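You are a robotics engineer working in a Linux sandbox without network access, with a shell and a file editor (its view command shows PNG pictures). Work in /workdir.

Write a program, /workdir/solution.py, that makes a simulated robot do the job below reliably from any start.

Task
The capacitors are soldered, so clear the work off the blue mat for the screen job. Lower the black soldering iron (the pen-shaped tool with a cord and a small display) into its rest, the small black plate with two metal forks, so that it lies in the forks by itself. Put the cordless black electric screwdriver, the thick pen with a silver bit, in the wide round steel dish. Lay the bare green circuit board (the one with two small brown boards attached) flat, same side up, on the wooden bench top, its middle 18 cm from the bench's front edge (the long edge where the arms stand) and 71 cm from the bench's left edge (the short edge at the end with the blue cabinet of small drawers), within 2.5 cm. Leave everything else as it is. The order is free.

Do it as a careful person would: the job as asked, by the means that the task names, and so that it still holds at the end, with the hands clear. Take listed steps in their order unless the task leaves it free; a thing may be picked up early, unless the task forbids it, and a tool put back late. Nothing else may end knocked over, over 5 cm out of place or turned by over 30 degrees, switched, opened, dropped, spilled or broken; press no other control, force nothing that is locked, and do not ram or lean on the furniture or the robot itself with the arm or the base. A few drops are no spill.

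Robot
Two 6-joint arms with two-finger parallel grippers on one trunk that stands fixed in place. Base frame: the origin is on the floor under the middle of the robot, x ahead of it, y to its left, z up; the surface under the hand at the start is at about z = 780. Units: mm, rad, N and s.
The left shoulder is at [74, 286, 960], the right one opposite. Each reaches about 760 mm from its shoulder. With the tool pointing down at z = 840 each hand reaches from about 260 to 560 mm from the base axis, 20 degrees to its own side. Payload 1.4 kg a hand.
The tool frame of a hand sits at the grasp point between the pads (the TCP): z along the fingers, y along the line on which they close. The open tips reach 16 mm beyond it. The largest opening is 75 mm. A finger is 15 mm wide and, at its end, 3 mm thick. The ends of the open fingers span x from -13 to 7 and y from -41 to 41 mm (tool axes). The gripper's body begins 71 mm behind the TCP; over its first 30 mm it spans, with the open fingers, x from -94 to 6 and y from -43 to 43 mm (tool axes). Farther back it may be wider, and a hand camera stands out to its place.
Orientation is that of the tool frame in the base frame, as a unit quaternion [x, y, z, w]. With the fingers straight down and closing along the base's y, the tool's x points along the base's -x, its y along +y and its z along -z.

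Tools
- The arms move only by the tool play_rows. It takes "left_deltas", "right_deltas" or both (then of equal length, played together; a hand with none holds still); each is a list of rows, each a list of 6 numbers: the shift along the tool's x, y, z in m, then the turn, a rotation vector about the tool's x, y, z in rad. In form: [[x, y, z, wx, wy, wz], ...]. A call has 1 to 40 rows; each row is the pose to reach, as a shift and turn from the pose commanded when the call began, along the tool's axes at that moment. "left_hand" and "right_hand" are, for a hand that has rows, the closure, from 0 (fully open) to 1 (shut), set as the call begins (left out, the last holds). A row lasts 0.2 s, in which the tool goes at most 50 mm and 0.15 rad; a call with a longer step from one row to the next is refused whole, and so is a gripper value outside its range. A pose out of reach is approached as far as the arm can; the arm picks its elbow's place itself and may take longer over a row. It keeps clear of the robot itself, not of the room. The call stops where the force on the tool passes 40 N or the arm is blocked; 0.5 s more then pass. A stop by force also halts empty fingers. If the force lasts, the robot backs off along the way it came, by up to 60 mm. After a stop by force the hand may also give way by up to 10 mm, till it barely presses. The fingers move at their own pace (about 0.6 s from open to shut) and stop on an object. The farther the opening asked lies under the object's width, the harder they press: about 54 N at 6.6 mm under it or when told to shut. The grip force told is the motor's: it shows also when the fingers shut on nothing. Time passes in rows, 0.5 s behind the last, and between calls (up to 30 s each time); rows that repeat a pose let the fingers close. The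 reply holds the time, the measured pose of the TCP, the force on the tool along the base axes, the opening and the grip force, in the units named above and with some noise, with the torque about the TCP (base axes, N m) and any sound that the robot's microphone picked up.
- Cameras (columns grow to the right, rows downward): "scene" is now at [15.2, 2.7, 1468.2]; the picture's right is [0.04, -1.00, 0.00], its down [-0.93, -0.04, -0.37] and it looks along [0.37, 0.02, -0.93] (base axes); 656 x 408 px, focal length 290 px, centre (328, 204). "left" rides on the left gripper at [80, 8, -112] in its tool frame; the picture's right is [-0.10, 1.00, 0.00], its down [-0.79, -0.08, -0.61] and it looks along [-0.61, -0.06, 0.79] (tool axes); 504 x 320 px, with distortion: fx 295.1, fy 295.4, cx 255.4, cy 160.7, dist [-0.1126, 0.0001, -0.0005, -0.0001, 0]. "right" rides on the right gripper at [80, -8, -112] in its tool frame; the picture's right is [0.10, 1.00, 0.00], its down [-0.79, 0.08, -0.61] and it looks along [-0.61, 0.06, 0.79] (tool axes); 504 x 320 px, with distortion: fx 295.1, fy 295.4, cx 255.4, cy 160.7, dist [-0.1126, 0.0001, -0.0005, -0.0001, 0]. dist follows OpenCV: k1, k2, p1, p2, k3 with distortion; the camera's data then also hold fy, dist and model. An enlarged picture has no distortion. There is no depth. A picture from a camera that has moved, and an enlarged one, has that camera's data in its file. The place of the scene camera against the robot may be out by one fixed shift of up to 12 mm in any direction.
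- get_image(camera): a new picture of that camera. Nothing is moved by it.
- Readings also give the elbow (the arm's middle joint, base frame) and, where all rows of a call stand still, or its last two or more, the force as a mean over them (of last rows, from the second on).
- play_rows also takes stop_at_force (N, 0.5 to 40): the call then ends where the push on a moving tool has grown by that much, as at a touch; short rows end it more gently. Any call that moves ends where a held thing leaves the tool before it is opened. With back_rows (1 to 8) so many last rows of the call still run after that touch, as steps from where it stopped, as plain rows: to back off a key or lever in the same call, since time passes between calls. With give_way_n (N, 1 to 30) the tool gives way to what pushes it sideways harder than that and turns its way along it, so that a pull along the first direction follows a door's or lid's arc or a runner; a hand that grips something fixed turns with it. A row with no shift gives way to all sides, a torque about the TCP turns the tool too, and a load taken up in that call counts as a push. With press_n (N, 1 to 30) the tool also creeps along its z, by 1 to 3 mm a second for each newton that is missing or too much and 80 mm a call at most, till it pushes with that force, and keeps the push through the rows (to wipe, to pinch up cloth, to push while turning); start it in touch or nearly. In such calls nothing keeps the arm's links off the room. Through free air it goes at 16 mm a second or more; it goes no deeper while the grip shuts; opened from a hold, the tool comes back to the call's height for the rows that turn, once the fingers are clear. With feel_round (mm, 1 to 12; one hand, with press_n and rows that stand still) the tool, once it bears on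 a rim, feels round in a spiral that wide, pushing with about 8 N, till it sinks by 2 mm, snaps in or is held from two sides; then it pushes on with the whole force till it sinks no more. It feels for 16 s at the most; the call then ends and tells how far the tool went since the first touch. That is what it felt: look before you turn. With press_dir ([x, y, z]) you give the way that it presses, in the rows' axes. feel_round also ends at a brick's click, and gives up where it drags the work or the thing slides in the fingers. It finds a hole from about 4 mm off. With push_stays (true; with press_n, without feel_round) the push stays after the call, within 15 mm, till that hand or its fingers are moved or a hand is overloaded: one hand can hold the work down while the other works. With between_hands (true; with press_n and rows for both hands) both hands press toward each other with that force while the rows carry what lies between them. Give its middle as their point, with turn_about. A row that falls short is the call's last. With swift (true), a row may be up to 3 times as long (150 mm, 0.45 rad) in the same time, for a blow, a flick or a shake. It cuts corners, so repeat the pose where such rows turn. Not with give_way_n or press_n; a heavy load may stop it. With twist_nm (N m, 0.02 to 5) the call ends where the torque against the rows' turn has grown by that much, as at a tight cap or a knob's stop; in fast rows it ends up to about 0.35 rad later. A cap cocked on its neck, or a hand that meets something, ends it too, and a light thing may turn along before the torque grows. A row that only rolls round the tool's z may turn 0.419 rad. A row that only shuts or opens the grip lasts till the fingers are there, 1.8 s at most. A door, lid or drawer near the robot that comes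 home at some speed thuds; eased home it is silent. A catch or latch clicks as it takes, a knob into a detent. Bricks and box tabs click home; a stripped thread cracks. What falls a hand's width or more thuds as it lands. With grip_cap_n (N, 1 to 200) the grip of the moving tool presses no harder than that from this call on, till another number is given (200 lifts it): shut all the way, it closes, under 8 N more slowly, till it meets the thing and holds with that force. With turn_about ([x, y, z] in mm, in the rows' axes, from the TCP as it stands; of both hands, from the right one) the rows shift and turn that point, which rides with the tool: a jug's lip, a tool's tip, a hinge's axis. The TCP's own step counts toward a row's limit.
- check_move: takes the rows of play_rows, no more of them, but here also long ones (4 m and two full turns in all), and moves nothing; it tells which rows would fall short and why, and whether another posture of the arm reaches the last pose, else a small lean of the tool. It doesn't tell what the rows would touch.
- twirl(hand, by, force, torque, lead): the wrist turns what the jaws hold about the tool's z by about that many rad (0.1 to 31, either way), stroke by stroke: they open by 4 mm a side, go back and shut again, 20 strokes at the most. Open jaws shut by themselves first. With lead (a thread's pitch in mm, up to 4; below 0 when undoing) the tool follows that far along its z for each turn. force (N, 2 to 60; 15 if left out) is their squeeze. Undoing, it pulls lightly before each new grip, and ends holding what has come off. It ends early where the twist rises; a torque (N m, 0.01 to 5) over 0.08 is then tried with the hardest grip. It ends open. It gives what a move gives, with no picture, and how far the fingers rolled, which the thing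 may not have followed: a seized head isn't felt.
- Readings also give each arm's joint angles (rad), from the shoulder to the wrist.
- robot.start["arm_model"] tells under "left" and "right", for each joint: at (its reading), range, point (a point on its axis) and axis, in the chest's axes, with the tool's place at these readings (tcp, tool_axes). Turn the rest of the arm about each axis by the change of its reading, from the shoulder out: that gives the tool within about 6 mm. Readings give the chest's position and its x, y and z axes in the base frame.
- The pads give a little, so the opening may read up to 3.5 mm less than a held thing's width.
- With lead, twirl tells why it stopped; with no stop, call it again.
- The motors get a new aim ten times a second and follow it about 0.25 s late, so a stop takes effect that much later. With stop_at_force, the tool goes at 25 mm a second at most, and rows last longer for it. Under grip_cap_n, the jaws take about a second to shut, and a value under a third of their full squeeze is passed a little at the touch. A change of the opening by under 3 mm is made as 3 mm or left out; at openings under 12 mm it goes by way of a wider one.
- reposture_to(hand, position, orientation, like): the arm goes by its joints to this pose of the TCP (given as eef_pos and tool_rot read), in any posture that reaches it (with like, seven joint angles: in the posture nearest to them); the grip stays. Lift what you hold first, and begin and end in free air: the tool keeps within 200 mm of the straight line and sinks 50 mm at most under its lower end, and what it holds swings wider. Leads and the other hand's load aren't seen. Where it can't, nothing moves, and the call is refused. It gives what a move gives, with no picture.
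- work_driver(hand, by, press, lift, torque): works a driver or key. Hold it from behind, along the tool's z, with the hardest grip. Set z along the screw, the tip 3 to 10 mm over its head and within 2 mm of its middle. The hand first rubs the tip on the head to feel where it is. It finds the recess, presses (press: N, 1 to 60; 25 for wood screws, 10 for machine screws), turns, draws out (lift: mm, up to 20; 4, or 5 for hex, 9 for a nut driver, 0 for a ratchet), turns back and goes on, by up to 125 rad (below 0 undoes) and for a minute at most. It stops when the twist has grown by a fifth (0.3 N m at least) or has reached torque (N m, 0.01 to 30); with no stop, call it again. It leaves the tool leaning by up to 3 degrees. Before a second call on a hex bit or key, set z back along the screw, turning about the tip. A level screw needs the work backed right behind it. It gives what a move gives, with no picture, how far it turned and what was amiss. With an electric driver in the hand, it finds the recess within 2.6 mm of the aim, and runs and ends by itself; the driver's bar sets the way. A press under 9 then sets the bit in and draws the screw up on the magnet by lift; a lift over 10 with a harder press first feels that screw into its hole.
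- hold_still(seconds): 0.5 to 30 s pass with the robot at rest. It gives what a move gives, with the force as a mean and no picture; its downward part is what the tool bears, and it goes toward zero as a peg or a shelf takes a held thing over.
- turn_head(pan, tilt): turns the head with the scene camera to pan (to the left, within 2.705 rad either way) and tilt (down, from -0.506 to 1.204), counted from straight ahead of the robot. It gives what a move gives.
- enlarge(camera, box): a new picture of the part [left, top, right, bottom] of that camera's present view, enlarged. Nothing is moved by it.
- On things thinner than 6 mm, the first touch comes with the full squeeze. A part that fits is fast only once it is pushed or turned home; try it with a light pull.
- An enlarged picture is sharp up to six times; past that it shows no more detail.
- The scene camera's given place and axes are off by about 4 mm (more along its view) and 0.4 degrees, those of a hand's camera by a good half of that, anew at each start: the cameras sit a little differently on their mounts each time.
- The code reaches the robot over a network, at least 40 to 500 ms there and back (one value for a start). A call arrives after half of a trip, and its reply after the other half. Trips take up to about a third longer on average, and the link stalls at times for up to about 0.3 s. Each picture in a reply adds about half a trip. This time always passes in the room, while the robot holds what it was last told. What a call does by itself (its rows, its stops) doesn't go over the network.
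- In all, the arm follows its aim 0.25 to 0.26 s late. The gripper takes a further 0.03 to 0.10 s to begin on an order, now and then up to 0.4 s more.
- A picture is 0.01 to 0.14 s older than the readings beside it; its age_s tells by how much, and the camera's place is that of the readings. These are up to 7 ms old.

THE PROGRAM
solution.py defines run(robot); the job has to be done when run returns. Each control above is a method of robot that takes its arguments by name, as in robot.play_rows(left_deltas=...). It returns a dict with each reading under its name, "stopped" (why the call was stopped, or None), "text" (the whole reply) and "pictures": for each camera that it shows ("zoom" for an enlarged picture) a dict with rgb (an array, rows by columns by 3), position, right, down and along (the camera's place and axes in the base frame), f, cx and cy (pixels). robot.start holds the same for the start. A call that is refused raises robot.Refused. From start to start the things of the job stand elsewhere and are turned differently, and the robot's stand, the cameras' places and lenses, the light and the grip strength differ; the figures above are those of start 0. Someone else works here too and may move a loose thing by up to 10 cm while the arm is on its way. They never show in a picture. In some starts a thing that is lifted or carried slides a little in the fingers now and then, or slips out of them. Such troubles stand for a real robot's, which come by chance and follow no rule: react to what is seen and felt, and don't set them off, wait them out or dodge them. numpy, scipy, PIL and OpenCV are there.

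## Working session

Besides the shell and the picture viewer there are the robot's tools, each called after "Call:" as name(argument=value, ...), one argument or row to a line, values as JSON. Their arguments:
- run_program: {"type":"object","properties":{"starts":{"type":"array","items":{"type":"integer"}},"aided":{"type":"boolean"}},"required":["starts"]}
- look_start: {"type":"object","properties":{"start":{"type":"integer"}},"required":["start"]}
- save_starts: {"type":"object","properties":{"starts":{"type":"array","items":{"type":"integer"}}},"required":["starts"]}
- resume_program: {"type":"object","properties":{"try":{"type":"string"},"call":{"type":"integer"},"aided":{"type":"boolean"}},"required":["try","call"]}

Start 0 reads:
time_s: 0.0
left_eef_pos: [268.8, 42.1, 1016.2]
left_tool_rot: [0.001, 1.0, -0.003, -0.001]
left_wrist_force: [-0.4, 0.7, -0.3]
left_torque: [-0.01, -0.03, 0.02]
left_finger_gap: 75.0
left_grip_force: 0.0
left_joint angles: [0.794, 0.361, 0.0, 1.251, 1.525, 1.567, 0.792]
left_elbow: [140.1, 218.9, 1207.0]
right_eef_pos: [288.7, -167.4, 1016.1]
right_tool_rot: [0.0, 1.0, 0.006, 0.005]
right_wrist_force: [1.6, 0.6, 0.1]
right_torque: [0.04, 0.0, 0.01]
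right_finger_gap: 75.0
right_grip_force: 0.0
right_joint angles: [0.449, 0.113, 0.0, 1.56, 1.454, 1.564, 0.449]
right_elbow: [104.9, -278.1, 1222.0]
chest position: [-0.1, -0.1, 959.8]
chest axes: [[1.0, -0.0002, 0.0], [0.0002, 1.0, 0.0], [0.0, 0.0, 1.0]]
head pan, tilt: [0.044, 1.194]
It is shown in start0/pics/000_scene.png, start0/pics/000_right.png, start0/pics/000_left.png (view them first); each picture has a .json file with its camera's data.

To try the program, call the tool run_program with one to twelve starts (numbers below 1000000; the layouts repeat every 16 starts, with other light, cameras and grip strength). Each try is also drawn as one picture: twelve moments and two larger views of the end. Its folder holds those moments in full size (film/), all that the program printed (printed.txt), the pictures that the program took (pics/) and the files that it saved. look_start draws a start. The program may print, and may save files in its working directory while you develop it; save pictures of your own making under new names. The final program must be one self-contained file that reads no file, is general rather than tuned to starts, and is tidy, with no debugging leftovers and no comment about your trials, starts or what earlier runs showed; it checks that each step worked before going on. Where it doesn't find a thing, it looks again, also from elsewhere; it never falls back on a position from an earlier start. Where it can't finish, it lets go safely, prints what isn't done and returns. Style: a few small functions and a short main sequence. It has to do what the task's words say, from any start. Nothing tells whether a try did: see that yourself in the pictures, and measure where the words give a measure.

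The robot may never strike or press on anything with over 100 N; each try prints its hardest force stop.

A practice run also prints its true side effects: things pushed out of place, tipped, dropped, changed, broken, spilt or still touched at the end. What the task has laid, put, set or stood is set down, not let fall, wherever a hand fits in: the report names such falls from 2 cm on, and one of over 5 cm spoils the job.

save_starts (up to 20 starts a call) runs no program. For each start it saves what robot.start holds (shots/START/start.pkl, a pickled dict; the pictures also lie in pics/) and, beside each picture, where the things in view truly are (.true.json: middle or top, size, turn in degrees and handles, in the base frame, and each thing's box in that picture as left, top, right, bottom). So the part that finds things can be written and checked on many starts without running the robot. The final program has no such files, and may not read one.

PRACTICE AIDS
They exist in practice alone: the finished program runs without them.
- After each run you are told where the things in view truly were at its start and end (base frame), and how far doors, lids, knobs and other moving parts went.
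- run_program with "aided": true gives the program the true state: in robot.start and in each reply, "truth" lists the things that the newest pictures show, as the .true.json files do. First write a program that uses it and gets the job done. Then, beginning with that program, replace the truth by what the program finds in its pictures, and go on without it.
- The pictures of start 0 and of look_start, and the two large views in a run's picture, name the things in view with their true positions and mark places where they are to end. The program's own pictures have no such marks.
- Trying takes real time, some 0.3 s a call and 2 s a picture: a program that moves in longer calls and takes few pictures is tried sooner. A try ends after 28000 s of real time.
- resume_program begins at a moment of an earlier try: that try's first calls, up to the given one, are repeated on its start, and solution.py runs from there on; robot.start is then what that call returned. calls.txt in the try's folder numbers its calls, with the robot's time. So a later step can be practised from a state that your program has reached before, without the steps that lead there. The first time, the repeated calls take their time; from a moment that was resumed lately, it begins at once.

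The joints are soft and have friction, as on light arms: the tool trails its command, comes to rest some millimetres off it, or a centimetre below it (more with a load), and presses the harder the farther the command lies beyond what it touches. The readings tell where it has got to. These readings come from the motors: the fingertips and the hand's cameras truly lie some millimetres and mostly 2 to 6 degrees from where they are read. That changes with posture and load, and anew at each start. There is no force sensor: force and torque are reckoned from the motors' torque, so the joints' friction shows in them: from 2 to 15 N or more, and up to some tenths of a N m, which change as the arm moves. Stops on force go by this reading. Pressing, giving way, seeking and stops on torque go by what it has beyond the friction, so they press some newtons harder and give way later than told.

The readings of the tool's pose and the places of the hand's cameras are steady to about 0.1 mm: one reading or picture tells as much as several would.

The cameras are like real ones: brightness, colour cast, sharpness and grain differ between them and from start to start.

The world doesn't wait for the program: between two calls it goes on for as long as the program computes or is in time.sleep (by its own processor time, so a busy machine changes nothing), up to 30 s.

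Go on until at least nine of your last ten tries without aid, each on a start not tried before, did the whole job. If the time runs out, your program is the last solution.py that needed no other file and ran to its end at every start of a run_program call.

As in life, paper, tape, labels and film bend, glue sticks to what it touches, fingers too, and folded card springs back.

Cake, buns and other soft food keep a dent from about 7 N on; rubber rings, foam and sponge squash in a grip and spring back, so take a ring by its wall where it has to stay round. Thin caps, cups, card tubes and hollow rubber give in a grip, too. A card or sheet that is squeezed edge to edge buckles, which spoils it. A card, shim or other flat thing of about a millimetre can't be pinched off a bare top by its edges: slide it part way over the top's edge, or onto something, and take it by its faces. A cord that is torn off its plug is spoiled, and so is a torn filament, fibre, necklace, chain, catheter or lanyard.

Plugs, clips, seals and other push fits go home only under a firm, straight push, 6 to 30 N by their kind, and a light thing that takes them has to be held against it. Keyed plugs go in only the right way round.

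```bash
cd /workdir; ls -laR . | head -50; cat start0/pics/*.json; nproc; python3 -V; python3 -c "import cv2, scipy, numpy; print(cv2.__version__, scipy.__version__, numpy.__version__)"
```

```text
.:
total 16
drwxr-xr-x  4 agent agent 4096 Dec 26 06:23 .
drwxr-xr-x 22 root  root  4096 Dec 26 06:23 ..
drwxr-xr-x  2 agent agent 4096 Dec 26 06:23 pics
drwxr-xr-x  3 agent agent 4096 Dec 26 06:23 start0

./pics:
total 8
drwxr-xr-x 2 agent agent 4096 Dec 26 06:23 .
drwxr-xr-x 4 agent agent 4096 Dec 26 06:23 ..

./start0:
total 12
drwxr-xr-x 3 agent agent 4096 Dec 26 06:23 .
drwxr-xr-x 4 agent agent 4096 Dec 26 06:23 ..
drwxr-xr-x 2 agent agent 4096 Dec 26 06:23 pics

./start0/pics:
total 880
drwxr-xr-x 2 agent agent   4096 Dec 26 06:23 .
drwxr-xr-x 3 agent agent   4096 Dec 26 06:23 ..
-rw-r--r-- 1 agent agent    276 Jan  1  1970 000_left.json
-rw-r--r-- 1 agent agent 228776 Jan  1  1970 000_left.png
-rw-r--r-- 1 agent agent    275 Jan  1  1970 000_right.json
-rw-r--r-- 1 agent agent 232104 Jan  1  1970 000_right.png
-rw-r--r-- 1 agent agent    191 Jan  1  1970 000_scene.json
-rw-r--r-- 1 agent agent 414320 Jan  1  1970 000_scene.png
{"position": [188.9, 50.4, 1127.5], "right": [0.098, 0.9952, -0.0051], "down": [0.7877, -0.0745, 0.6116], "along": [0.6082, -0.0638, -0.7912], "f": 295.1, "cx": 255.4, "cy": 160.7, "fy": 295.4, "dist": [-0.1126, 0.0001, -0.0005, -0.0001, 0], "model": "radial", "age_s": 0.049}{"position": [208.3, -175.9, 1127.2], "right": [-0.099, 0.9951, 0.012], "down": [0.7808, 0.0701, 0.6209], "along": [0.6169, 0.0708, -0.7838], "f": 295.1, "cx": 255.4, "cy": 160.7, "fy": 295.4, "dist": [-0.1126, 0.0001, -0.0005, -0.0001, 0], "model": "radial", "age_s": 0.026}{"position": [15.2, 2.7, 1468.2], "right": [0.0437, -0.999, 0.0], "down": [-0.929, -0.0406, -0.3678], "along":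 [0.3674, 0.0161, -0.9299], "f": 289.9, "cx": 328.0, "cy": 204.0, "age_s": 0.046}2
Python 3.13.15
4.12.0 1.16.1 2.3.5
```

View /workdir/start0/pics/000_scene.png

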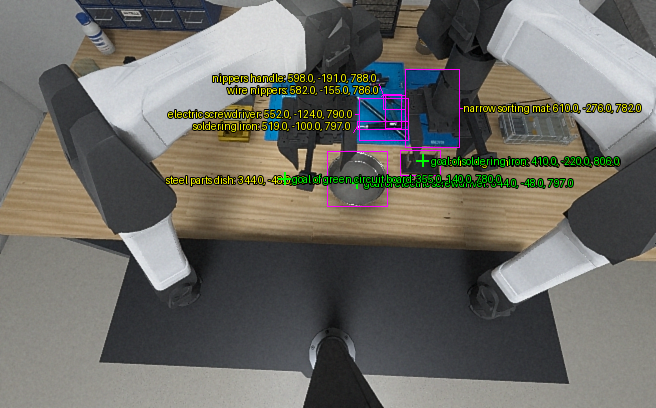

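View /workdir/start0/pics/000_left.png

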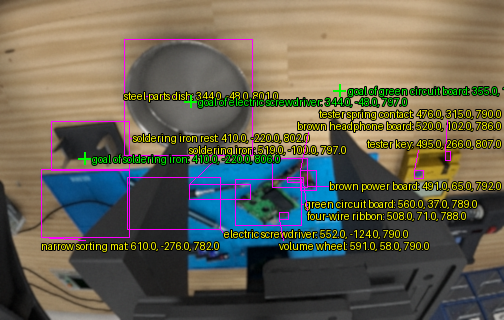

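View /workdir/start0/pics/000_right.png

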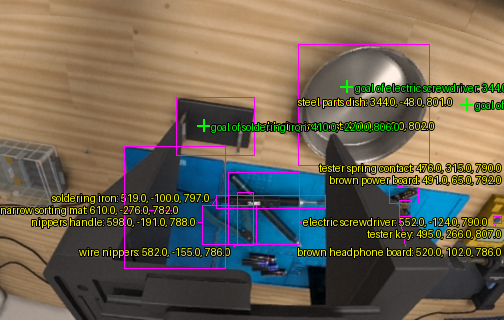

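Call:
save_starts(
  starts=[0,1,2,3,4,5,6,7,8,9,10,11,12,13,14,15],
)

```text
shots/0: start.pkl, pics/000_scene.true.json, pics/000_right.true.json, pics/000_left.true.json
shots/1: start.pkl, pics/000_scene.true.json, pics/000_right.true.json, pics/000_left.true.json
shots/2: start.pkl, pics/000_scene.true.json, pics/000_right.true.json, pics/000_left.true.json
shots/3: start.pkl, pics/000_scene.true.json, pics/000_right.true.json, pics/000_left.true.json
shots/4: start.pkl, pics/000_scene.true.json, pics/000_right.true.json, pics/000_left.true.json
shots/5: start.pkl, pics/000_scene.true.json, pics/000_right.true.json, pics/000_left.true.json
shots/6: start.pkl, pics/000_scene.true.json, pics/000_right.true.json, pics/000_left.true.json
shots/7: start.pkl, pics/000_scene.true.json, pics/000_right.true.json, pics/000_left.true.json
shots/8: start.pkl, pics/000_scene.true.json, pics/000_right.true.json, pics/000_left.true.json
shots/9: start.pkl, pics/000_scene.true.json, pics/000_right.true.json, pics/000_left.true.json
shots/10: start.pkl, pics/000_scene.true.json, pics/000_right.true.json, pics/000_left.true.json
shots/11: start.pkl, pics/000_scene.true.json, pics/000_right.true.json, pics/000_left.true.json
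shots/12: start.pkl, pics/000_scene.true.json, pics/000_right.true.json, pics/000_left.true.json
shots/13: start.pkl, pics/000_scene.true.json, pics/000_right.true.json, pics/000_left.true.json
shots/14: start.pkl, pics/000_scene.true.json, pics/000_right.true.json, pics/000_left.true.json
shots/15: start.pkl, pics/000_scene.true.json, pics/000_right.true.json, pics/000_left.true.json
```

Call:
look_start(
  start=1,
)

```text
time_s: 0.0
left_eef_pos: [262.0, 70.6, 1014.8]
left_tool_rot: [0.002, 1.0, 0.0, -0.004]
left_wrist_force: [-0.5, 0.2, 0.0]
left_torque: [0.0, 0.0, -0.02]
left_finger_gap: 75.0
left_grip_force: 0.0
left_joint angles: [0.747, 0.264, 0.0, 1.388, 1.497, 1.564, 0.744]
left_elbow: [125.1, 240.1, 1215.0]
right_eef_pos: [296.0, -150.6, 1015.1]
right_tool_rot: [-0.003, 1.0, 0.003, -0.002]
right_wrist_force: [0.5, 0.1, 0.7]
right_torque: [0.04, -0.03, -0.03]
right_finger_gap: 75.0
right_grip_force: 0.1
right_joint angles: [0.487, 0.183, 0.0, 1.485, 1.473, 1.564, 0.482]
right_elbow: [119.9, -268.0, 1220.0]
chest position: [-0.1, 0.1, 960.1]
chest axes: [[1.0, -0.0002, 0.0], [0.0002, 1.0, 0.0], [0.0, 0.0, 1.0]]
head pan, tilt: [0.15, 1.192]
pictures: runs/002_start1/pics/000_scene.png, runs/002_start1/pics/000_right.png, runs/002_start1/pics/000_left.png
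```

```bash
cd /workdir; ls -R shots/0 runs; python3 -c "
import json,pickle
for c in ['scene','left','right']:
    print(c); 
    d=json.load(open(f'shots/0/pics/000_{c}.true.json'))
    print(json.dumps(d))
s=pickle.load(open('shots/0/start.pkl','rb'))
for k,v in s.items():
    if k=='pictures':
        for c,p in v.items(): print(c,{a:(b.shape if a=='rgb' else b) for a,b in p.items()})
    else: print(k,repr(v))
"
```

```text
runs:
002_start1

runs/002_start1:
pics

runs/002_start1/pics:
000_left.json
000_left.png
000_right.json
000_right.png
000_scene.json
000_scene.png

shots/0:
pics
start.pkl

shots/0/pics:
000_left.json
000_left.png
000_left.true.json
000_right.json
000_right.png
000_right.true.json
000_scene.json
000_scene.png
000_scene.true.json
scene
{"time_s": 0.0, "things": [{"name": "soldering iron", "centre": [519.0, -100.0, 797.0], "size": [213.0, 15.0, 12.0], "yaw": -89.0, "tilt": 10, "foot_top_z": [776.0, 817.0], "box": [357, 121, 408, 129]}, {"name": "soldering iron cradle", "top": [410.0, -220.0, 806.0], "size": [90.0, 18.0], "yaw": -90.0}, {"name": "electric screwdriver", "centre": [552.0, -124.0, 790.0], "size": [180.0, 16.0, 16.0], "yaw": -135.0, "tilt": 0, "foot_top_z": [782.0, 798.0], "box": [359, 98, 408, 140]}, {"name": "steel parts dish", "centre": [344.0, -48.0, 801.0], "size": [150.0, 146.0, 42.0], "yaw": 120.0, "tilt": 0, "foot_top_z": [780.0, 822.0], "box": [327, 151, 387, 206]}, {"name": "green circuit board", "centre": [560.0, 37.0, 789.0], "size": [92.0, 93.0, 14.0], "yaw": -55.0, "tilt": 0, "foot_top_z": [782.0, 796.0]}, {"name": "workbench front strip", "top": [305.0, 0.0, 780.0], "size": [1200.0, 240.0], "yaw": -90.0}, {"name": "soldering iron rest", "centre": [410.0, -220.0, 802.0], "size": [100.0, 60.0, 44.0], "yaw": -90.0, "tilt":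 0, "foot_top_z": [780.0, 824.0], "box": [400, 150, 440, 175]}, {"name": "brown power board", "centre": [491.0, 65.0, 792.0], "moves": "turns", "axis": [0.0, 0.0, 1.0], "pivot": [509.0, 45.0, 787.0], "now": -0.0, "shut_open": [-12.0, 35.0]}, {"name": "four-wire ribbon", "centre": [508.0, 71.0, 788.0], "moves": "turns", "axis": [0.0, 0.0, 1.0], "pivot": [514.0, 48.0, 787.0], "now": 0.0, "shut_open": [-35.0, 5.0]}, {"name": "brown headphone board", "centre": [520.0, 102.0, 786.0], "moves": "turns", "axis": [0.0, 0.0, 1.0], "pivot": [513.0, 93.0, 787.0], "now": 0.0, "shut_open": [-30.0, 30.0]}, {"name": "wire nippers", "centre": [582.0, -155.0, 786.0], "size": [41.0, 121.0, 8.0], "yaw": -90.0, "tilt": 2, "foot_top_z": [781.0, 792.0], "box": [385, 94, 401, 128]}, {"name": "nippers handle", "centre": [598.0, -191.0, 788.0], "moves": "turns", "axis": [0.01, -0.04, -1.0], "pivot": [625.0, -143.0, 786.0], "now": -0.0, "shut_open": [0.0, 21.0], "box": [383, 95, 405, 109]}, {"name": "tester key", "centre": [495.0, 266.0, 807.0], "handles": [[495.0, 266.0, 809.0]], "moves": "slides", "axis": [0.0, 0.0, -1.0], "now": -0.0, "shut_open": [0.0, 2.0]}, {"name": "volume wheel", "centre": [591.0, 58.0, 790.0], "handles": [[591.0, 58.0, 790.0]], "moves": "turns", "axis": [0.0, 0.0, 1.0], "pivot": [591.0, 58.0, 790.0], "now": -0.0, "shut_open": [0.0, 240.0]}, {"name": "narrow sorting mat", "centre": [610.0, -276.0, 782.0], "size": [150.0, 280.0, 4.0], "yaw": -90.0, "tilt": 0, "foot_top_z": [780.0, 784.0], "box": [405, 69, 459, 147]}, {"name": "tester spring contact", "centre": [476.0, 315.0, 790.0], "moves": "slides", "axis": [0.0, 1.0, 0.0], "now": -0.0, "shut_open": [0.0, 2.0]}]}
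left
{"time_s": 0.0, "things": [{"name": "soldering iron", "centre": [519.0, -100.0, 797.0], "size": [213.0, 15.0, 12.0], "yaw": -89.0, "tilt": 10, "foot_top_z": [776.0, 817.0], "box": [189, 184, 250, 199]}, {"name": "soldering iron cradle", "top": [410.0, -220.0, 806.0], "size": [90.0, 18.0], "yaw": -90.0}, {"name": "electric screwdriver", "centre": [552.0, -124.0, 790.0], "size": [180.0, 16.0, 16.0], "yaw": -135.0, "tilt": 0, "foot_top_z": [782.0, 798.0], "box": [127, 177, 220, 229]}, {"name": "steel parts dish", "centre": [344.0, -48.0, 801.0], "size": [150.0, 146.0, 42.0], "yaw": 120.0, "tilt": 0, "foot_top_z": [780.0, 822.0], "box": [124, 39, 252, 155]}, {"name": "green circuit board", "centre": [560.0, 37.0, 789.0], "size": [92.0, 93.0, 14.0], "yaw": -55.0, "tilt": 0, "foot_top_z": [782.0, 796.0], "box": [235, 179, 301, 225]}, {"name": "workbench front strip", "top": [305.0, 0.0, 780.0], "size": [1200.0, 240.0], "yaw": -90.0}, {"name": "soldering iron rest", "centre": [410.0, -220.0, 802.0], "size": [100.0, 60.0, 44.0], "yaw": -90.0, "tilt": 0, "foot_top_z": [780.0, 824.0], "box": [51, 121, 129, 170]}, {"name": "brown power board", "centre": [491.0, 65.0, 792.0], "moves": "turns", "axis": [0.0, 0.0, 1.0], "pivot": [509.0, 45.0, 787.0], "now": -0.0, "shut_open": [-12.0, 35.0], "box": [272, 158, 307, 187]}, {"name": "four-wire ribbon", "centre": [508.0, 71.0, 788.0], "moves": "turns", "axis": [0.0, 0.0, 1.0], "pivot": [514.0, 48.0, 787.0], "now": 0.0, "shut_open": [-35.0, 5.0], "box": [287, 177, 303, 182]}, {"name": "brown headphone board", "centre": [520.0, 102.0, 786.0], "moves": "turns", "axis": [0.0, 0.0, 1.0], "pivot": [513.0, 93.0, 787.0], "now": 0.0, "shut_open": [-30.0, 30.0], "box": [300, 170, 316, 190]}, {"name": "wire nippers", "centre": [582.0, -155.0, 786.0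], "size": [41.0, 121.0, 8.0], "yaw": -90.0, "tilt": 2, "foot_top_z": [781.0, 792.0]}, {"name": "nippers handle", "centre": [598.0, -191.0, 788.0], "moves": "turns", "axis": [0.01, -0.04, -1.0], "pivot": [625.0, -143.0, 786.0], "now": -0.0, "shut_open": [0.0, 21.0]}, {"name": "tester key", "centre": [495.0, 266.0, 807.0], "handles": [[495.0, 266.0, 809.0]], "moves": "slides", "axis": [0.0, 0.0, -1.0], "now": -0.0, "shut_open": [0.0, 2.0], "box": [414, 170, 423, 178]}, {"name": "volume wheel", "centre": [591.0, 58.0, 790.0], "handles": [[591.0, 58.0, 790.0]], "moves": "turns", "axis": [0.0, 0.0, 1.0], "pivot": [591.0, 58.0, 790.0], "now": -0.0, "shut_open": [0.0, 240.0], "box": [279, 212, 288, 219]}, {"name": "narrow sorting mat", "centre": [610.0, -276.0, 782.0], "size": [150.0, 280.0, 4.0], "yaw": -90.0, "tilt": 0, "foot_top_z": [780.0, 784.0], "box": [41, 169, 129, 237]}, {"name": "tester spring contact", "centre": [476.0, 315.0, 790.0], "moves": "slides", "axis": [0.0, 1.0, 0.0], "now": -0.0, "shut_open": [0.0, 2.0], "box": [445, 151, 450, 160]}]}
right
{"time_s": 0.0, "things": [{"name": "soldering iron", "centre": [519.0, -100.0, 797.0], "size": [213.0, 15.0, 12.0], "yaw": -89.0, "tilt": 10, "foot_top_z": [776.0, 817.0], "box": [216, 195, 325, 208]}, {"name": "soldering iron cradle", "top": [410.0, -220.0, 806.0], "size": [90.0, 18.0], "yaw": -90.0}, {"name": "electric screwdriver", "centre": [552.0, -124.0, 790.0], "size": [180.0, 16.0, 16.0], "yaw": -135.0, "tilt": 0, "foot_top_z": [782.0, 798.0], "box": [228, 172, 299, 244]}, {"name": "steel parts dish", "centre": [344.0, -48.0, 801.0], "size": [150.0, 146.0, 42.0], "yaw": 120.0, "tilt": 0, "foot_top_z": [780.0, 822.0], "box": [298, 44, 429, 165]}, {"name": "green circuit board", "centre": [560.0, 37.0, 789.0], "size":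 [92.0, 93.0, 14.0], "yaw": -55.0, "tilt": 0, "foot_top_z": [782.0, 796.0]}, {"name": "workbench front strip", "top": [305.0, 0.0, 780.0], "size": [1200.0, 240.0], "yaw": -90.0}, {"name": "soldering iron rest", "centre": [410.0, -220.0, 802.0], "size": [100.0, 60.0, 44.0], "yaw": -90.0, "tilt": 0, "foot_top_z": [780.0, 824.0], "box": [176, 97, 254, 155]}, {"name": "brown power board", "centre": [491.0, 65.0, 792.0], "moves": "turns", "axis": [0.0, 0.0, 1.0], "pivot": [509.0, 45.0, 787.0], "now": -0.0, "shut_open": [-12.0, 35.0], "box": [389, 187, 418, 203]}, {"name": "four-wire ribbon", "centre": [508.0, 71.0, 788.0], "moves": "turns", "axis": [0.0, 0.0, 1.0], "pivot": [514.0, 48.0, 787.0], "now": 0.0, "shut_open": [-35.0, 5.0]}, {"name": "brown headphone board", "centre": [520.0, 102.0, 786.0], "moves": "turns", "axis": [0.0, 0.0, 1.0], "pivot": [513.0, 93.0, 787.0], "now": 0.0, "shut_open": [-30.0, 30.0], "box": [399, 200, 411, 216]}, {"name": "wire nippers", "centre": [582.0, -155.0, 786.0], "size": [41.0, 121.0, 8.0], "yaw": -90.0, "tilt": 2, "foot_top_z": [781.0, 792.0], "box": [237, 192, 253, 245]}, {"name": "nippers handle", "centre": [598.0, -191.0, 788.0], "moves": "turns", "axis": [0.01, -0.04, -1.0], "pivot": [625.0, -143.0, 786.0], "now": -0.0, "shut_open": [0.0, 21.0], "box": [202, 205, 256, 244]}, {"name": "tester key", "centre": [495.0, 266.0, 807.0], "handles": [[495.0, 266.0, 809.0]], "moves": "slides", "axis": [0.0, 0.0, -1.0], "now": -0.0, "shut_open": [0.0, 2.0], "box": [493, 216, 501, 223]}, {"name": "volume wheel", "centre": [591.0, 58.0, 790.0], "handles": [[591.0, 58.0, 790.0]], "moves": "turns", "axis": [0.0, 0.0, 1.0], "pivot": [591.0, 58.0, 790.0], "now": -0.0, "shut_open": [0.0, 240.0]}, {"name": "narrow sorting mat", "centre": [610.0, -276.0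, 782.0], "size": [150.0, 280.0, 4.0], "yaw": -90.0, "tilt": 0, "foot_top_z": [780.0, 784.0], "box": [124, 146, 225, 268]}, {"name": "tester spring contact", "centre": [476.0, 315.0, 790.0], "moves": "slides", "axis": [0.0, 1.0, 0.0], "now": -0.0, "shut_open": [0.0, 2.0], "box": [515, 204, 521, 212]}]}
stopped None
text 'time_s: 0.0\nleft_eef_pos: [268.8, 42.1, 1016.2]\nleft_tool_rot: [0.001, 1.0, -0.003, -0.001]\nleft_wrist_force: [-0.4, 0.7, -0.3]\nleft_torque: [-0.01, -0.03, 0.02]\nleft_finger_gap: 75.0\nleft_grip_force: 0.0\nleft_joint angles: [0.794, 0.361, 0.0, 1.251, 1.525, 1.567, 0.792]\nleft_elbow: [140.1, 218.9, 1207.0]\nright_eef_pos: [288.7, -167.4, 1016.1]\nright_tool_rot: [0.0, 1.0, 0.006, 0.005]\nright_wrist_force: [1.6, 0.6, 0.1]\nright_torque: [0.04, 0.0, 0.01]\nright_finger_gap: 75.0\nright_grip_force: 0.0\nright_joint angles: [0.449, 0.113, 0.0, 1.56, 1.454, 1.564, 0.449]\nright_elbow: [104.9, -278.1, 1222.0]\nchest position: [-0.1, -0.1, 959.8]\nchest axes: [[1.0, -0.0002, 0.0], [0.0002, 1.0, 0.0], [0.0, 0.0, 1.0]]\nhead pan, tilt: [0.044, 1.194]'
time_s 0.0
left_eef_pos [268.8, 42.1, 1016.2]
left_tool_rot [0.001, 1.0, -0.003, -0.001]
left_wrist_force [-0.4, 0.7, -0.3]
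left_torque [-0.01, -0.03, 0.02]
left_finger_gap 75.0
left_grip_force 0.0
left_joint angles [0.794, 0.361, 0.0, 1.251, 1.525, 1.567, 0.792]
left_elbow [140.1, 218.9, 1207.0]
right_eef_pos [288.7, -167.4, 1016.1]
right_tool_rot [0.0, 1.0, 0.006, 0.005]
right_wrist_force [1.6, 0.6, 0.1]
right_torque [0.04, 0.0, 0.01]
right_finger_gap 75.0
right_grip_force 0.0
right_joint angles [0.449, 0.113, 0.0, 1.56, 1.454, 1.564, 0.449]
right_elbow [104.9, -278.1, 1222.0]
chest position [-0.1, -0.1, 959.8]
chest axes [[1.0, -0.0002, 0.0], [0.0002, 1.0, 0.0], [0.0, 0.0, 1.0]]
head pan, tilt [0.044, 1.194]
scene {'position': array([  15.2,    2.7, 1468.2]), 'right': array([ 0.0437, -0.999 ,  0.    ]), 'down': array([-0.929 , -0.0406, -0.3678]), 'along': array([ 0.3674,  0.0161, -0.9299]), 'f': 289.9, 'cx': 328.0, 'cy': 204.0, 'age_s': 0.046, 'rgb': (408, 656, 3)}
right {'position': array([ 208.3, -175.9, 1127.2]), 'right': array([-0.099 ,  0.9951,  0.012 ]), 'down': array([0.7808, 0.0701, 0.6209]), 'along': array([ 0.6169,  0.0708, -0.7838]), 'f': 295.1, 'cx': 255.4, 'cy': 160.7, 'fy': 295.4, 'dist': array([-1.126e-01,  1.000e-04, -5.000e-04, -1.000e-04,  0.000e+00]), 'model': 'radial', 'age_s': 0.026, 'rgb': (320, 504, 3)}
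left {'position': array([ 188.9,   50.4, 1127.5]), 'right': array([ 0.098 ,  0.9952, -0.0051]), 'down': array([ 0.7877, -0.0745,  0.6116]), 'along': array([ 0.6082, -0.0638, -0.7912]), 'f': 295.1, 'cx': 255.4, 'cy': 160.7, 'fy': 295.4, 'dist': array([-1.126e-01,  1.000e-04, -5.000e-04, -1.000e-04,  0.000e+00]), 'model': 'radial', 'age_s': 0.049, 'rgb': (320, 504, 3)}
arm_model {'left': {'at': [0.7936, 0.36146, 0.0, 1.2521, 1.52542, 1.56678, 0.79203], 'range': [[-2.58309, 3.01942], [-1.53589, 2.05949], [0.0, 0.0], [0.03491, 3.05433], [-1.53589, 1.53589], [0.03491, 3.10669], [-2.05949, 2.05949]], 'point': [[60.0, 300.0, -40.9], [74.0, 285.7, 0.0], [74.0, 285.7, 0.0], [139.5, 219.2, 246.9], [312.9, 42.8, 296.4], [340.8, 14.6, 222.5], [313.1, 42.6, 187.1]], 'axis': [[0.0, 0.0, -1.0], [0.7129, 0.7013, 0.0], [0.0, 0.0, 0.0], [0.7129, 0.7013, 0.0], [0.7129, 0.7013, 0.0], [0.7013, -0.7129, 0.0027], [0.001, 0.0048, 1.0]], 'slides': [False, False, False, False, False, False, False], 'tcp': [268.9, 42.0, 56.2], 'tool_axes': [[-1.0, 0.0016, 0.001], [0.0016, 1.0, -0.0048], [-0.001, -0.0048, -1.0]]}, 'right': {'at': [0.44855, 0.11327, 0.0, 1.5605, 1.45334, 1.56347, 0.44838], 'range': [[-2.58309, 3.01942], [-1.53589, 2.05949], [0.0, 0.0], [0.03491, 3.05433], [-1.53589, 1.53589], [0.03491, 3.10669], [-2.05949, 2.05949]], 'point': [[60.0, -300.0, -40.9], [78.0, -291.3, 0.0], [78.0, -291.3, 0.0], [104.9, -278.4, 262.3], [330.0, -170.0, 296.8], [366.6, -152.4, 223.4], [331.4, -169.1, 187.5]], 'axis': [[0.0, 0.0, 1.0], [-0.4337, 0.9011, 0.0], [0.0, 0.0, 0.0], [-0.4337, 0.9011, 0.0], [-0.4337, 0.9011, 0.0], [-0.901, -0.4337, -0.0145], [0.0099, 0.0129, -0.9999]], 'slides': [False, False, False, False, False, False, False], 'tcp': [288.7, -167.4, 56.1], 'tool_axes': [[-1.0, -0.0002, -0.01], [-0.0003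, 0.9999, 0.0129], [0.0099, 0.0129, -0.9999]]}}
```

View /workdir/runs/002_start1/pics/000_scene.png

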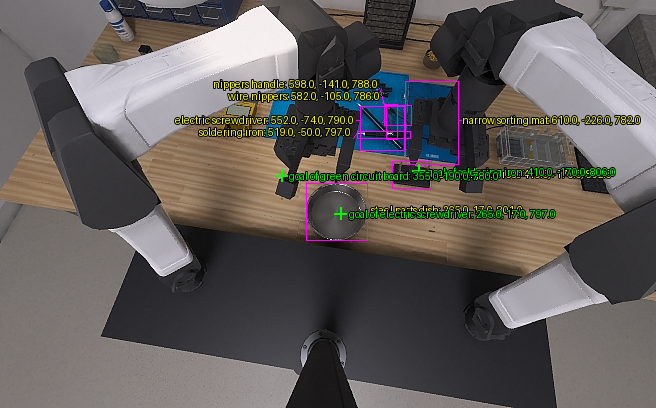

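```bash
cd /workdir; python3 -c "
import json,pickle
for i in range(16):
    d=json.load(open(f'shots/{i}/pics/000_scene.true.json'))
    s=pickle.load(open(f'shots/{i}/start.pkl','rb'))
    print(i, s['left_eef_pos'], s['right_eef_pos'], s['head pan, tilt'], s['pictures']['scene']['f'], s['pictures']['left']['f'], s['pictures']['scene']['position'])
    for t in d['things']:
        if 'moves' in t: continue
        print('    ',t['name'],t.get('centre',t.get('top')),t.get('size'),t.get('yaw'),t.get('tilt'),t.get('foot_top_z'))
"
```

```text
0 [268.8, 42.1, 1016.2] [288.7, -167.4, 1016.1] [0.044, 1.194] 289.9 295.1 [  15.2    2.7 1468.2]
     soldering iron [519.0, -100.0, 797.0] [213.0, 15.0, 12.0] -89.0 10 [776.0, 817.0]
     soldering iron cradle [410.0, -220.0, 806.0] [90.0, 18.0] -90.0 None None
     electric screwdriver [552.0, -124.0, 790.0] [180.0, 16.0, 16.0] -135.0 0 [782.0, 798.0]
     steel parts dish [344.0, -48.0, 801.0] [150.0, 146.0, 42.0] 120.0 0 [780.0, 822.0]
     green circuit board [560.0, 37.0, 789.0] [92.0, 93.0, 14.0] -55.0 0 [782.0, 796.0]
     workbench front strip [305.0, 0.0, 780.0] [1200.0, 240.0] -90.0 None None
     soldering iron rest [410.0, -220.0, 802.0] [100.0, 60.0, 44.0] -90.0 0 [780.0, 824.0]
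     wire nippers [582.0, -155.0, 786.0] [41.0, 121.0, 8.0] -90.0 2 [781.0, 792.0]
     narrow sorting mat [610.0, -276.0, 782.0] [150.0, 280.0, 4.0] -90.0 0 [780.0, 784.0]
1 [262.0, 70.6, 1014.8] [296.0, -150.6, 1015.1] [0.15, 1.192] 284.5 295.1 [  14.7    9.1 1468.3]
     soldering iron [519.0, -50.0, 797.0] [213.0, 15.0, 12.0] -89.0 10 [776.0, 817.0]
     soldering iron cradle [410.0, -170.0, 806.0] [90.0, 18.0] -90.0 None None
     electric screwdriver [552.0, -74.0, 790.0] [180.0, 16.0, 16.0] -135.0 0 [782.0, 798.0]
     steel parts dish [265.0, 17.0, 801.0] [150.0, 146.0, 42.0] 162.0 0 [780.0, 822.0]
     green circuit board [560.0, 87.0, 789.0] [92.0, 93.0, 14.0] -55.0 0 [782.0, 796.0]
     workbench front strip [305.0, 50.0, 780.0] [1200.0, 240.0] -90.0 None None
     soldering iron rest [410.0, -170.0, 802.0] [100.0, 60.0, 44.0] -90.0 0 [780.0, 824.0]
     wire nippers [582.0, -105.0, 786.0] [41.0, 121.0, 8.0] -90.0 2 [781.0, 792.0]
     narrow sorting mat [610.0, -226.0, 782.0] [150.0, 280.0, 4.0] -90.0 0 [780.0, 784.0]
2 [250.3, 105.7, 1015.2] [303.8, -139.5, 1015.2] [0.166, 1.033] 259.2 295.1 [  27.3   12.2 1479.1]
     soldering iron [519.0, -50.0, 797.0] [213.0, 15.0, 12.0] -89.0 10 [776.0, 817.0]
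     soldering iron cradle [410.0, -170.0, 806.0] [90.0, 18.0] -90.0 None None
     electric screwdriver [552.0, -74.0, 790.0] [180.0, 16.0, 16.0] -135.0 0 [782.0, 798.0]
     steel parts dish [259.0, -62.0, 801.0] [150.0, 146.0, 42.0] 135.0 0 [780.0, 822.0]
     green circuit board [560.0, 87.0, 789.0] [92.0, 93.0, 14.0] -55.0 0 [782.0, 796.0]
     workbench front strip [305.0, 50.0, 780.0] [1200.0, 240.0] -90.0 None None
     soldering iron rest [410.0, -170.0, 802.0] [100.0, 60.0, 44.0] -90.0 0 [780.0, 824.0]
     wire nippers [582.0, -105.0, 786.0] [41.0, 121.0, 8.0] -90.0 2 [781.0, 792.0]
     narrow sorting mat [610.0, -226.0, 782.0] [150.0, 280.0, 4.0] -90.0 0 [780.0, 784.0]
3 [264.3, 64.4, 1016.0] [279.7, -180.0, 1014.9] [0.059, 1.065] 299.8 295.1 [  25.8    4.3 1476.8]
     soldering iron [519.0, -50.0, 797.0] [213.0, 15.0, 12.0] -89.0 10 [776.0, 817.0]
     soldering iron cradle [410.0, -170.0, 806.0] [90.0, 18.0] -90.0 None None
     electric screwdriver [552.0, -74.0, 790.0] [180.0, 16.0, 16.0] -135.0 0 [782.0, 798.0]
     steel parts dish [323.0, -4.0, 801.0] [150.0, 146.0, 42.0] -89.0 0 [780.0, 822.0]
     green circuit board [560.0, 87.0, 789.0] [92.0, 93.0, 14.0] -55.0 0 [782.0, 796.0]
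     workbench front strip [305.0, 50.0, 780.0] [1200.0, 240.0] -90.0 None None
     soldering iron rest [410.0, -170.0, 802.0] [100.0, 60.0, 44.0] -90.0 0 [780.0, 824.0]
     wire nippers [582.0, -105.0, 786.0] [41.0, 121.0, 8.0] -90.0 2 [781.0, 792.0]
     narrow sorting mat [610.0, -226.0, 782.0] [150.0, 280.0, 4.0] -90.0 0 [780.0, 784.0]
4 [252.5, 103.2, 1015.5] [302.5, -138.3, 1015.4] [0.075, 1.143] 260.3 295.1 [  19.4    4.9 1471.5]
     soldering iron [519.0, -50.0, 797.0] [213.0, 15.0, 12.0] -89.0 10 [776.0, 817.0]
     soldering iron cradle [410.0, -170.0, 806.0] [90.0, 18.0] -90.0 None None
     electric screwdriver [552.0, -74.0, 790.0] [180.0, 16.0, 16.0] -135.0 0 [782.0, 798.0]
     steel parts dish [248.0, 18.0, 801.0] [150.0, 146.0, 42.0] 108.0 0 [780.0, 822.0]
     green circuit board [560.0, 87.0, 789.0] [92.0, 93.0, 14.0] -55.0 0 [782.0, 796.0]
     workbench front strip [305.0, 50.0, 780.0] [1200.0, 240.0] -90.0 None None
     soldering iron rest [410.0, -170.0, 802.0] [100.0, 60.0, 44.0] -90.0 0 [780.0, 824.0]
     wire nippers [582.0, -105.0, 786.0] [41.0, 121.0, 8.0] -90.0 2 [781.0, 792.0]
     narrow sorting mat [610.0, -226.0, 782.0] [150.0, 280.0, 4.0] -90.0 0 [780.0, 784.0]
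5 [294.5, 155.7, 1015.1] [255.1, -98.4, 1014.8] [-0.209, 0.986] 319.0 295.1 [  30.2  -16.2 1482.7]
     soldering iron [519.0, 0.0, 797.0] [213.0, 15.0, 12.0] -89.0 10 [776.0, 817.0]
     soldering iron cradle [410.0, -120.0, 806.0] [90.0, 18.0] -90.0 None None
     electric screwdriver [552.0, -24.0, 790.0] [180.0, 16.0, 16.0] -135.0 0 [782.0, 798.0]
     steel parts dish [314.0, 65.0, 801.0] [150.0, 146.0, 42.0] 174.0 0 [780.0, 822.0]
     green circuit board [560.0, 137.0, 789.0] [92.0, 93.0, 14.0] -55.0 0 [782.0, 796.0]
     workbench front strip [305.0, 100.0, 780.0] [1200.0, 240.0] -90.0 None None
     soldering iron rest [410.0, -120.0, 802.0] [100.0, 60.0, 44.0] -90.0 0 [780.0, 824.0]
     wire nippers [582.0, -55.0, 786.0] [41.0, 121.0, 8.0] -90.0 2 [781.0, 792.0]
     parts tester [514.0, 390.0, 793.0] [84.0, 108.0, 26.0] -90.0 0 [780.0, 806.0]
     large silicone mat [622.0, 104.0, 783.0] [408.0, 305.0, 7.0] -90.0 0 [780.0, 786.0]
6 [259.6, 87.2, 1015.7] [291.2, -161.5, 1014.8] [0.033, 0.967] 324.4 295.1 [  33.2    2.6 1484.2]
     soldering iron [569.0, -100.0, 797.0] [213.0, 15.0, 12.0] -89.0 10 [776.0, 817.0]
     soldering iron cradle [460.0, -220.0, 806.0] [90.0, 18.0] -90.0 None None
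     electric screwdriver [602.0, -124.0, 790.0] [180.0, 16.0, 16.0] -135.0 0 [782.0, 798.0]
     steel parts dish [305.0, -57.0, 801.0] [150.0, 146.0, 42.0] -98.0 0 [780.0, 822.0]
     green circuit board [610.0, 37.0, 789.0] [92.0, 93.0, 14.0] -55.0 0 [782.0, 796.0]
     workbench front strip [355.0, 0.0, 780.0] [1200.0, 240.0] -90.0 None None
     soldering iron rest [460.0, -220.0, 802.0] [100.0, 60.0, 44.0] -90.0 0 [780.0, 824.0]
     wire nippers [632.0, -155.0, 786.0] [41.0, 121.0, 8.0] -90.0 2 [781.0, 792.0]
     parts tester [564.0, 290.0, 793.0] [84.0, 108.0, 26.0] -90.0 0 [780.0, 806.0]
     narrow sorting mat [660.0, -276.0, 782.0] [150.0, 280.0, 4.0] -90.0 0 [780.0, 784.0]
7 [301.1, 141.4, 1015.8] [255.5, -97.9, 1014.8] [-0.276, 1.051] 295.5 295.1 [  24.2  -19.9 1477.8]
     soldering iron [519.0, 0.0, 797.0] [213.0, 15.0, 12.0] -89.0 10 [776.0, 817.0]
     soldering iron cradle [410.0, -120.0, 806.0] [90.0, 18.0] -90.0 None None
     electric screwdriver [552.0, -24.0, 790.0] [180.0, 16.0, 16.0] -135.0 0 [782.0, 798.0]
     steel parts dish [261.0, -20.0, 801.0] [150.0, 146.0, 42.0] 85.0 0 [780.0, 822.0]
     green circuit board [560.0, 137.0, 789.0] [92.0, 93.0, 14.0] -55.0 0 [782.0, 796.0]
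     workbench front strip [305.0, 100.0, 780.0] [1200.0, 240.0] -90.0 None None
     soldering iron rest [410.0, -120.0, 802.0] [100.0, 60.0, 44.0] -90.0 0 [780.0, 824.0]
     wire nippers [582.0, -55.0, 786.0] [41.0, 121.0, 8.0] -90.0 2 [781.0, 792.0]
     parts tester [514.0, 390.0, 793.0] [84.0, 108.0, 26.0] -90.0 0 [780.0, 806.0]
     large silicone mat [622.0, 104.0, 783.0] [408.0, 305.0, 7.0] -90.0 0 [780.0, 786.0]
8 [254.7, 101.5, 1015.2] [259.6, -87.8, 1015.6] [-0.229, 0.984] 246.7 295.1 [  29.9  -17.7 1482.8]
     soldering iron [519.0, 0.0, 797.0] [213.0, 15.0, 12.0] -89.0 10 [776.0, 817.0]
     soldering iron cradle [410.0, -120.0, 806.0] [90.0, 18.0] -90.0 None None
     electric screwdriver [552.0, -24.0, 790.0] [180.0, 16.0, 16.0] -135.0 0 [782.0, 798.0]
     steel parts dish [251.0, -79.0, 801.0] [150.0, 146.0, 42.0] -160.0 0 [780.0, 822.0]
     green circuit board [560.0, 137.0, 789.0] [92.0, 93.0, 14.0] -55.0 0 [782.0, 796.0]
     workbench front strip [305.0, 100.0, 780.0] [1200.0, 240.0] -90.0 None None
     soldering iron rest [410.0, -120.0, 802.0] [100.0, 60.0, 44.0] -90.0 0 [780.0, 824.0]
     wire nippers [582.0, -55.0, 786.0] [41.0, 121.0, 8.0] -90.0 2 [781.0, 792.0]
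     narrow sorting mat [610.0, -176.0, 782.0] [150.0, 280.0, 4.0] -90.0 0 [780.0, 784.0]
     large silicone mat [622.0, 104.0, 783.0] [408.0, 305.0, 7.0] -90.0 0 [780.0, 786.0]
9 [263.8, 73.0, 1015.7] [252.7, -102.5, 1016.1] [0.031, 0.99] 270.0 295.1 [  31.5    2.5 1482.5]
     soldering iron [519.0, -49.0, 797.0] [213.0, 15.0, 12.0] -89.0 10 [776.0, 817.0]
     soldering iron cradle [410.0, -170.0, 806.0] [90.0, 18.0] -90.0 None None
     electric screwdriver [552.0, -74.0, 790.0] [180.0, 16.0, 16.0] -135.0 0 [782.0, 798.0]
     steel parts dish [282.0, 16.0, 801.0] [150.0, 146.0, 42.0] -95.0 0 [780.0, 822.0]
     green circuit board [560.0, 87.0, 789.0] [92.0, 93.0, 14.0] -55.0 0 [782.0, 796.0]
     workbench front strip [305.0, 50.0, 780.0] [1200.0, 240.0] -90.0 None None
     soldering iron rest [410.0, -170.0, 802.0] [100.0, 60.0, 44.0] -90.0 0 [780.0, 824.0]
     wire nippers [582.0, -105.0, 786.0] [41.0, 121.0, 8.0] -90.0 2 [781.0, 792.0]
     narrow sorting mat [610.0, -226.0, 782.0] [150.0, 280.0, 4.0] -90.0 0 [780.0, 784.0]
10 [257.7, 86.2, 1015.7] [301.2, -140.9, 1014.9] [0.077, 1.114] 304.0 295.1 [  21.8    5.2 1473.5]
     soldering iron [519.0, -50.0, 797.0] [213.0, 15.0, 12.0] -89.0 10 [776.0, 817.0]
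     soldering iron cradle [410.0, -170.0, 806.0] [90.0, 18.0] -90.0 None None
     electric screwdriver [552.0, -74.0, 790.0] [180.0, 16.0, 16.0] -135.0 0 [782.0, 798.0]
     steel parts dish [263.0, -50.0, 801.0] [150.0, 146.0, 42.0] -173.0 0 [780.0, 822.0]
     green circuit board [560.0, 87.0, 789.0] [92.0, 93.0, 14.0] -55.0 0 [782.0, 796.0]
     workbench front strip [305.0, 50.0, 780.0] [1200.0, 240.0] -90.0 None None
     soldering iron rest [410.0, -170.0, 802.0] [100.0, 60.0, 44.0] -90.0 0 [780.0, 824.0]
     wire nippers [582.0, -105.0, 786.0] [41.0, 121.0, 8.0] -90.0 2 [781.0, 792.0]
     narrow sorting mat [610.0, -226.0, 782.0] [150.0, 280.0, 4.0] -90.0 0 [780.0, 784.0]
11 [249.1, 108.5, 1015.0] [257.6, -92.2, 1015.3] [-0.119, 1.03] 296.0 295.1 [  28.1   -8.8 1479.4]
     soldering iron [519.0, 0.0, 797.0] [213.0, 15.0, 12.0] -89.0 10 [776.0, 817.0]
     soldering iron cradle [410.0, -120.0, 806.0] [90.0, 18.0] -90.0 None None
     electric screwdriver [552.0, -24.0, 790.0] [180.0, 16.0, 16.0] -135.0 0 [782.0, 798.0]
     steel parts dish [265.0, 4.0, 801.0] [150.0, 146.0, 42.0] 65.0 0 [780.0, 822.0]
     green circuit board [560.0, 137.0, 789.0] [92.0, 93.0, 14.0] -55.0 0 [782.0, 796.0]
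     workbench front strip [305.0, 100.0, 780.0] [1200.0, 240.0] -90.0 None None
     soldering iron rest [410.0, -120.0, 802.0] [100.0, 60.0, 44.0] -90.0 0 [780.0, 824.0]
     wire nippers [582.0, -55.0, 786.0] [41.0, 121.0, 8.0] -90.0 2 [781.0, 792.0]
     narrow sorting mat [610.0, -176.0, 782.0] [150.0, 280.0, 4.0] -90.0 0 [780.0, 784.0]
     large silicone mat [622.0, 104.0, 783.0] [408.0, 305.0, 7.0] -90.0 0 [780.0, 786.0]
12 [258.3, 90.4, 1015.6] [302.7, -147.2, 1018.5] [0.054, 1.031] 318.6 295.1 [  28.4    4.  1479.3]
     soldering iron [519.0, -50.0, 797.0] [213.0, 15.0, 12.0] -89.0 10 [776.0, 817.0]
     soldering iron cradle [410.0, -170.0, 806.0] [90.0, 18.0] -90.0 None None
     electric screwdriver [552.0, -74.0, 790.0] [180.0, 16.0, 16.0] -135.0 0 [782.0, 798.0]
     steel parts dish [253.0, -68.0, 801.0] [150.0, 146.0, 42.0] 151.0 0 [780.0, 822.0]
     green circuit board [560.0, 87.0, 789.0] [92.0, 93.0, 14.0] -55.0 0 [782.0, 796.0]
     workbench front strip [305.0, 50.0, 780.0] [1200.0, 240.0] -90.0 None None
     soldering iron rest [410.0, -170.0, 802.0] [100.0, 60.0, 44.0] -90.0 0 [780.0, 824.0]
     wire nippers [582.0, -105.0, 786.0] [41.0, 121.0, 8.0] -90.0 2 [781.0, 792.0]
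     narrow sorting mat [610.0, -226.0, 782.0] [150.0, 280.0, 4.0] -90.0 0 [780.0, 784.0]
13 [266.6, 62.1, 1015.4] [333.2, -255.6, 1015.5] [-0.009, 1.131] 296.5 295.1 [ 2.0600e+01 -6.0000e-01  1.4722e+03]
     soldering iron [519.0, -100.0, 797.0] [213.0, 15.0, 12.0] -89.0 10 [776.0, 817.0]
     soldering iron cradle [410.0, -220.0, 806.0] [90.0, 18.0] -90.0 None None
     electric screwdriver [552.0, -124.0, 790.0] [180.0, 16.0, 16.0] -135.0 0 [782.0, 798.0]
     steel parts dish [260.0, -73.0, 801.0] [150.0, 146.0, 42.0] -20.0 0 [780.0, 822.0]
     green circuit board [560.0, 37.0, 789.0] [92.0, 93.0, 14.0] -55.0 0 [782.0, 796.0]
     workbench front strip [305.0, 0.0, 780.0] [1200.0, 240.0] -90.0 None None
     soldering iron rest [410.0, -220.0, 802.0] [100.0, 60.0, 44.0] -90.0 0 [780.0, 824.0]
     wire nippers [582.0, -155.0, 786.0] [41.0, 121.0, 8.0] -90.0 2 [781.0, 792.0]
     narrow sorting mat [610.0, -276.0, 782.0] [150.0, 280.0, 4.0] -90.0 0 [780.0, 784.0]
14 [251.8, 102.2, 1015.5] [290.3, -163.1, 1015.2] [0.113, 1.199] 273.4 295.1 [  14.4    6.9 1467.9]
     soldering iron [519.0, -50.0, 797.0] [213.0, 15.0, 12.0] -89.0 10 [776.0, 817.0]
     soldering iron cradle [410.0, -170.0, 806.0] [90.0, 18.0] -90.0 None None
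     electric screwdriver [552.0, -74.0, 790.0] [180.0, 16.0, 16.0] -135.0 0 [782.0, 798.0]
     steel parts dish [263.0, 2.0, 801.0] [150.0, 146.0, 42.0] 89.0 0 [780.0, 822.0]
     green circuit board [560.0, 87.0, 789.0] [92.0, 93.0, 14.0] -55.0 0 [782.0, 796.0]
     workbench front strip [305.0, 50.0, 780.0] [1200.0, 240.0] -90.0 None None
     soldering iron rest [410.0, -170.0, 802.0] [100.0, 60.0, 44.0] -90.0 0 [780.0, 824.0]
     wire nippers [582.0, -105.0, 786.0] [41.0, 121.0, 8.0] -90.0 2 [781.0, 792.0]
     narrow sorting mat [610.0, -226.0, 782.0] [150.0, 280.0, 4.0] -90.0 0 [780.0, 784.0]
15 [267.6, 54.6, 1015.1] [275.4, -188.1, 1014.6] [0.024, 1.105] 292.7 295.1 [  22.6    1.6 1474. ]
     soldering iron [519.0, -99.0, 797.0] [213.0, 15.0, 12.0] -89.0 10 [776.0, 817.0]
     soldering iron cradle [410.0, -220.0, 806.0] [90.0, 18.0] -90.0 None None
     electric screwdriver [552.0, -124.0, 790.0] [180.0, 16.0, 16.0] -135.0 0 [782.0, 798.0]
     steel parts dish [285.0, -35.0, 801.0] [150.0, 146.0, 42.0] 165.0 0 [780.0, 822.0]
     green circuit board [560.0, 37.0, 789.0] [92.0, 93.0, 14.0] -55.0 0 [782.0, 796.0]
     workbench front strip [305.0, 0.0, 780.0] [1200.0, 240.0] -90.0 None None
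     soldering iron rest [410.0, -220.0, 802.0] [100.0, 60.0, 44.0] -90.0 0 [780.0, 824.0]
     wire nippers [582.0, -155.0, 786.0] [41.0, 121.0, 8.0] -90.0 2 [781.0, 792.0]
     narrow sorting mat [610.0, -276.0, 782.0] [150.0, 280.0, 4.0] -90.0 0 [780.0, 784.0]
```

```bash
cd /workdir; mkdir -p v; python3 -c "
import cv2,numpy as np
ims=[cv2.imread(f'shots/{i}/pics/000_scene.png') for i in [0,2,5,6,8,13]]
cv2.imwrite('v/a.png',np.vstack([np.hstack(ims[0:2]),np.hstack(ims[2:4]),np.hstack(ims[4:6])]))
ims=[cv2.imread(f'shots/{i}/pics/000_{c}.png') for i in [0,5] for c in ['left','right']]
cv2.imwrite('v/b.png',cv2.resize(np.vstack([np.hstack(ims[0:2]),np.hstack(ims[2:4])]),None,fx=1.5,fy=1.5,interpolation=cv2.INTER_CUBIC))
"
```

```text
(no output)
```

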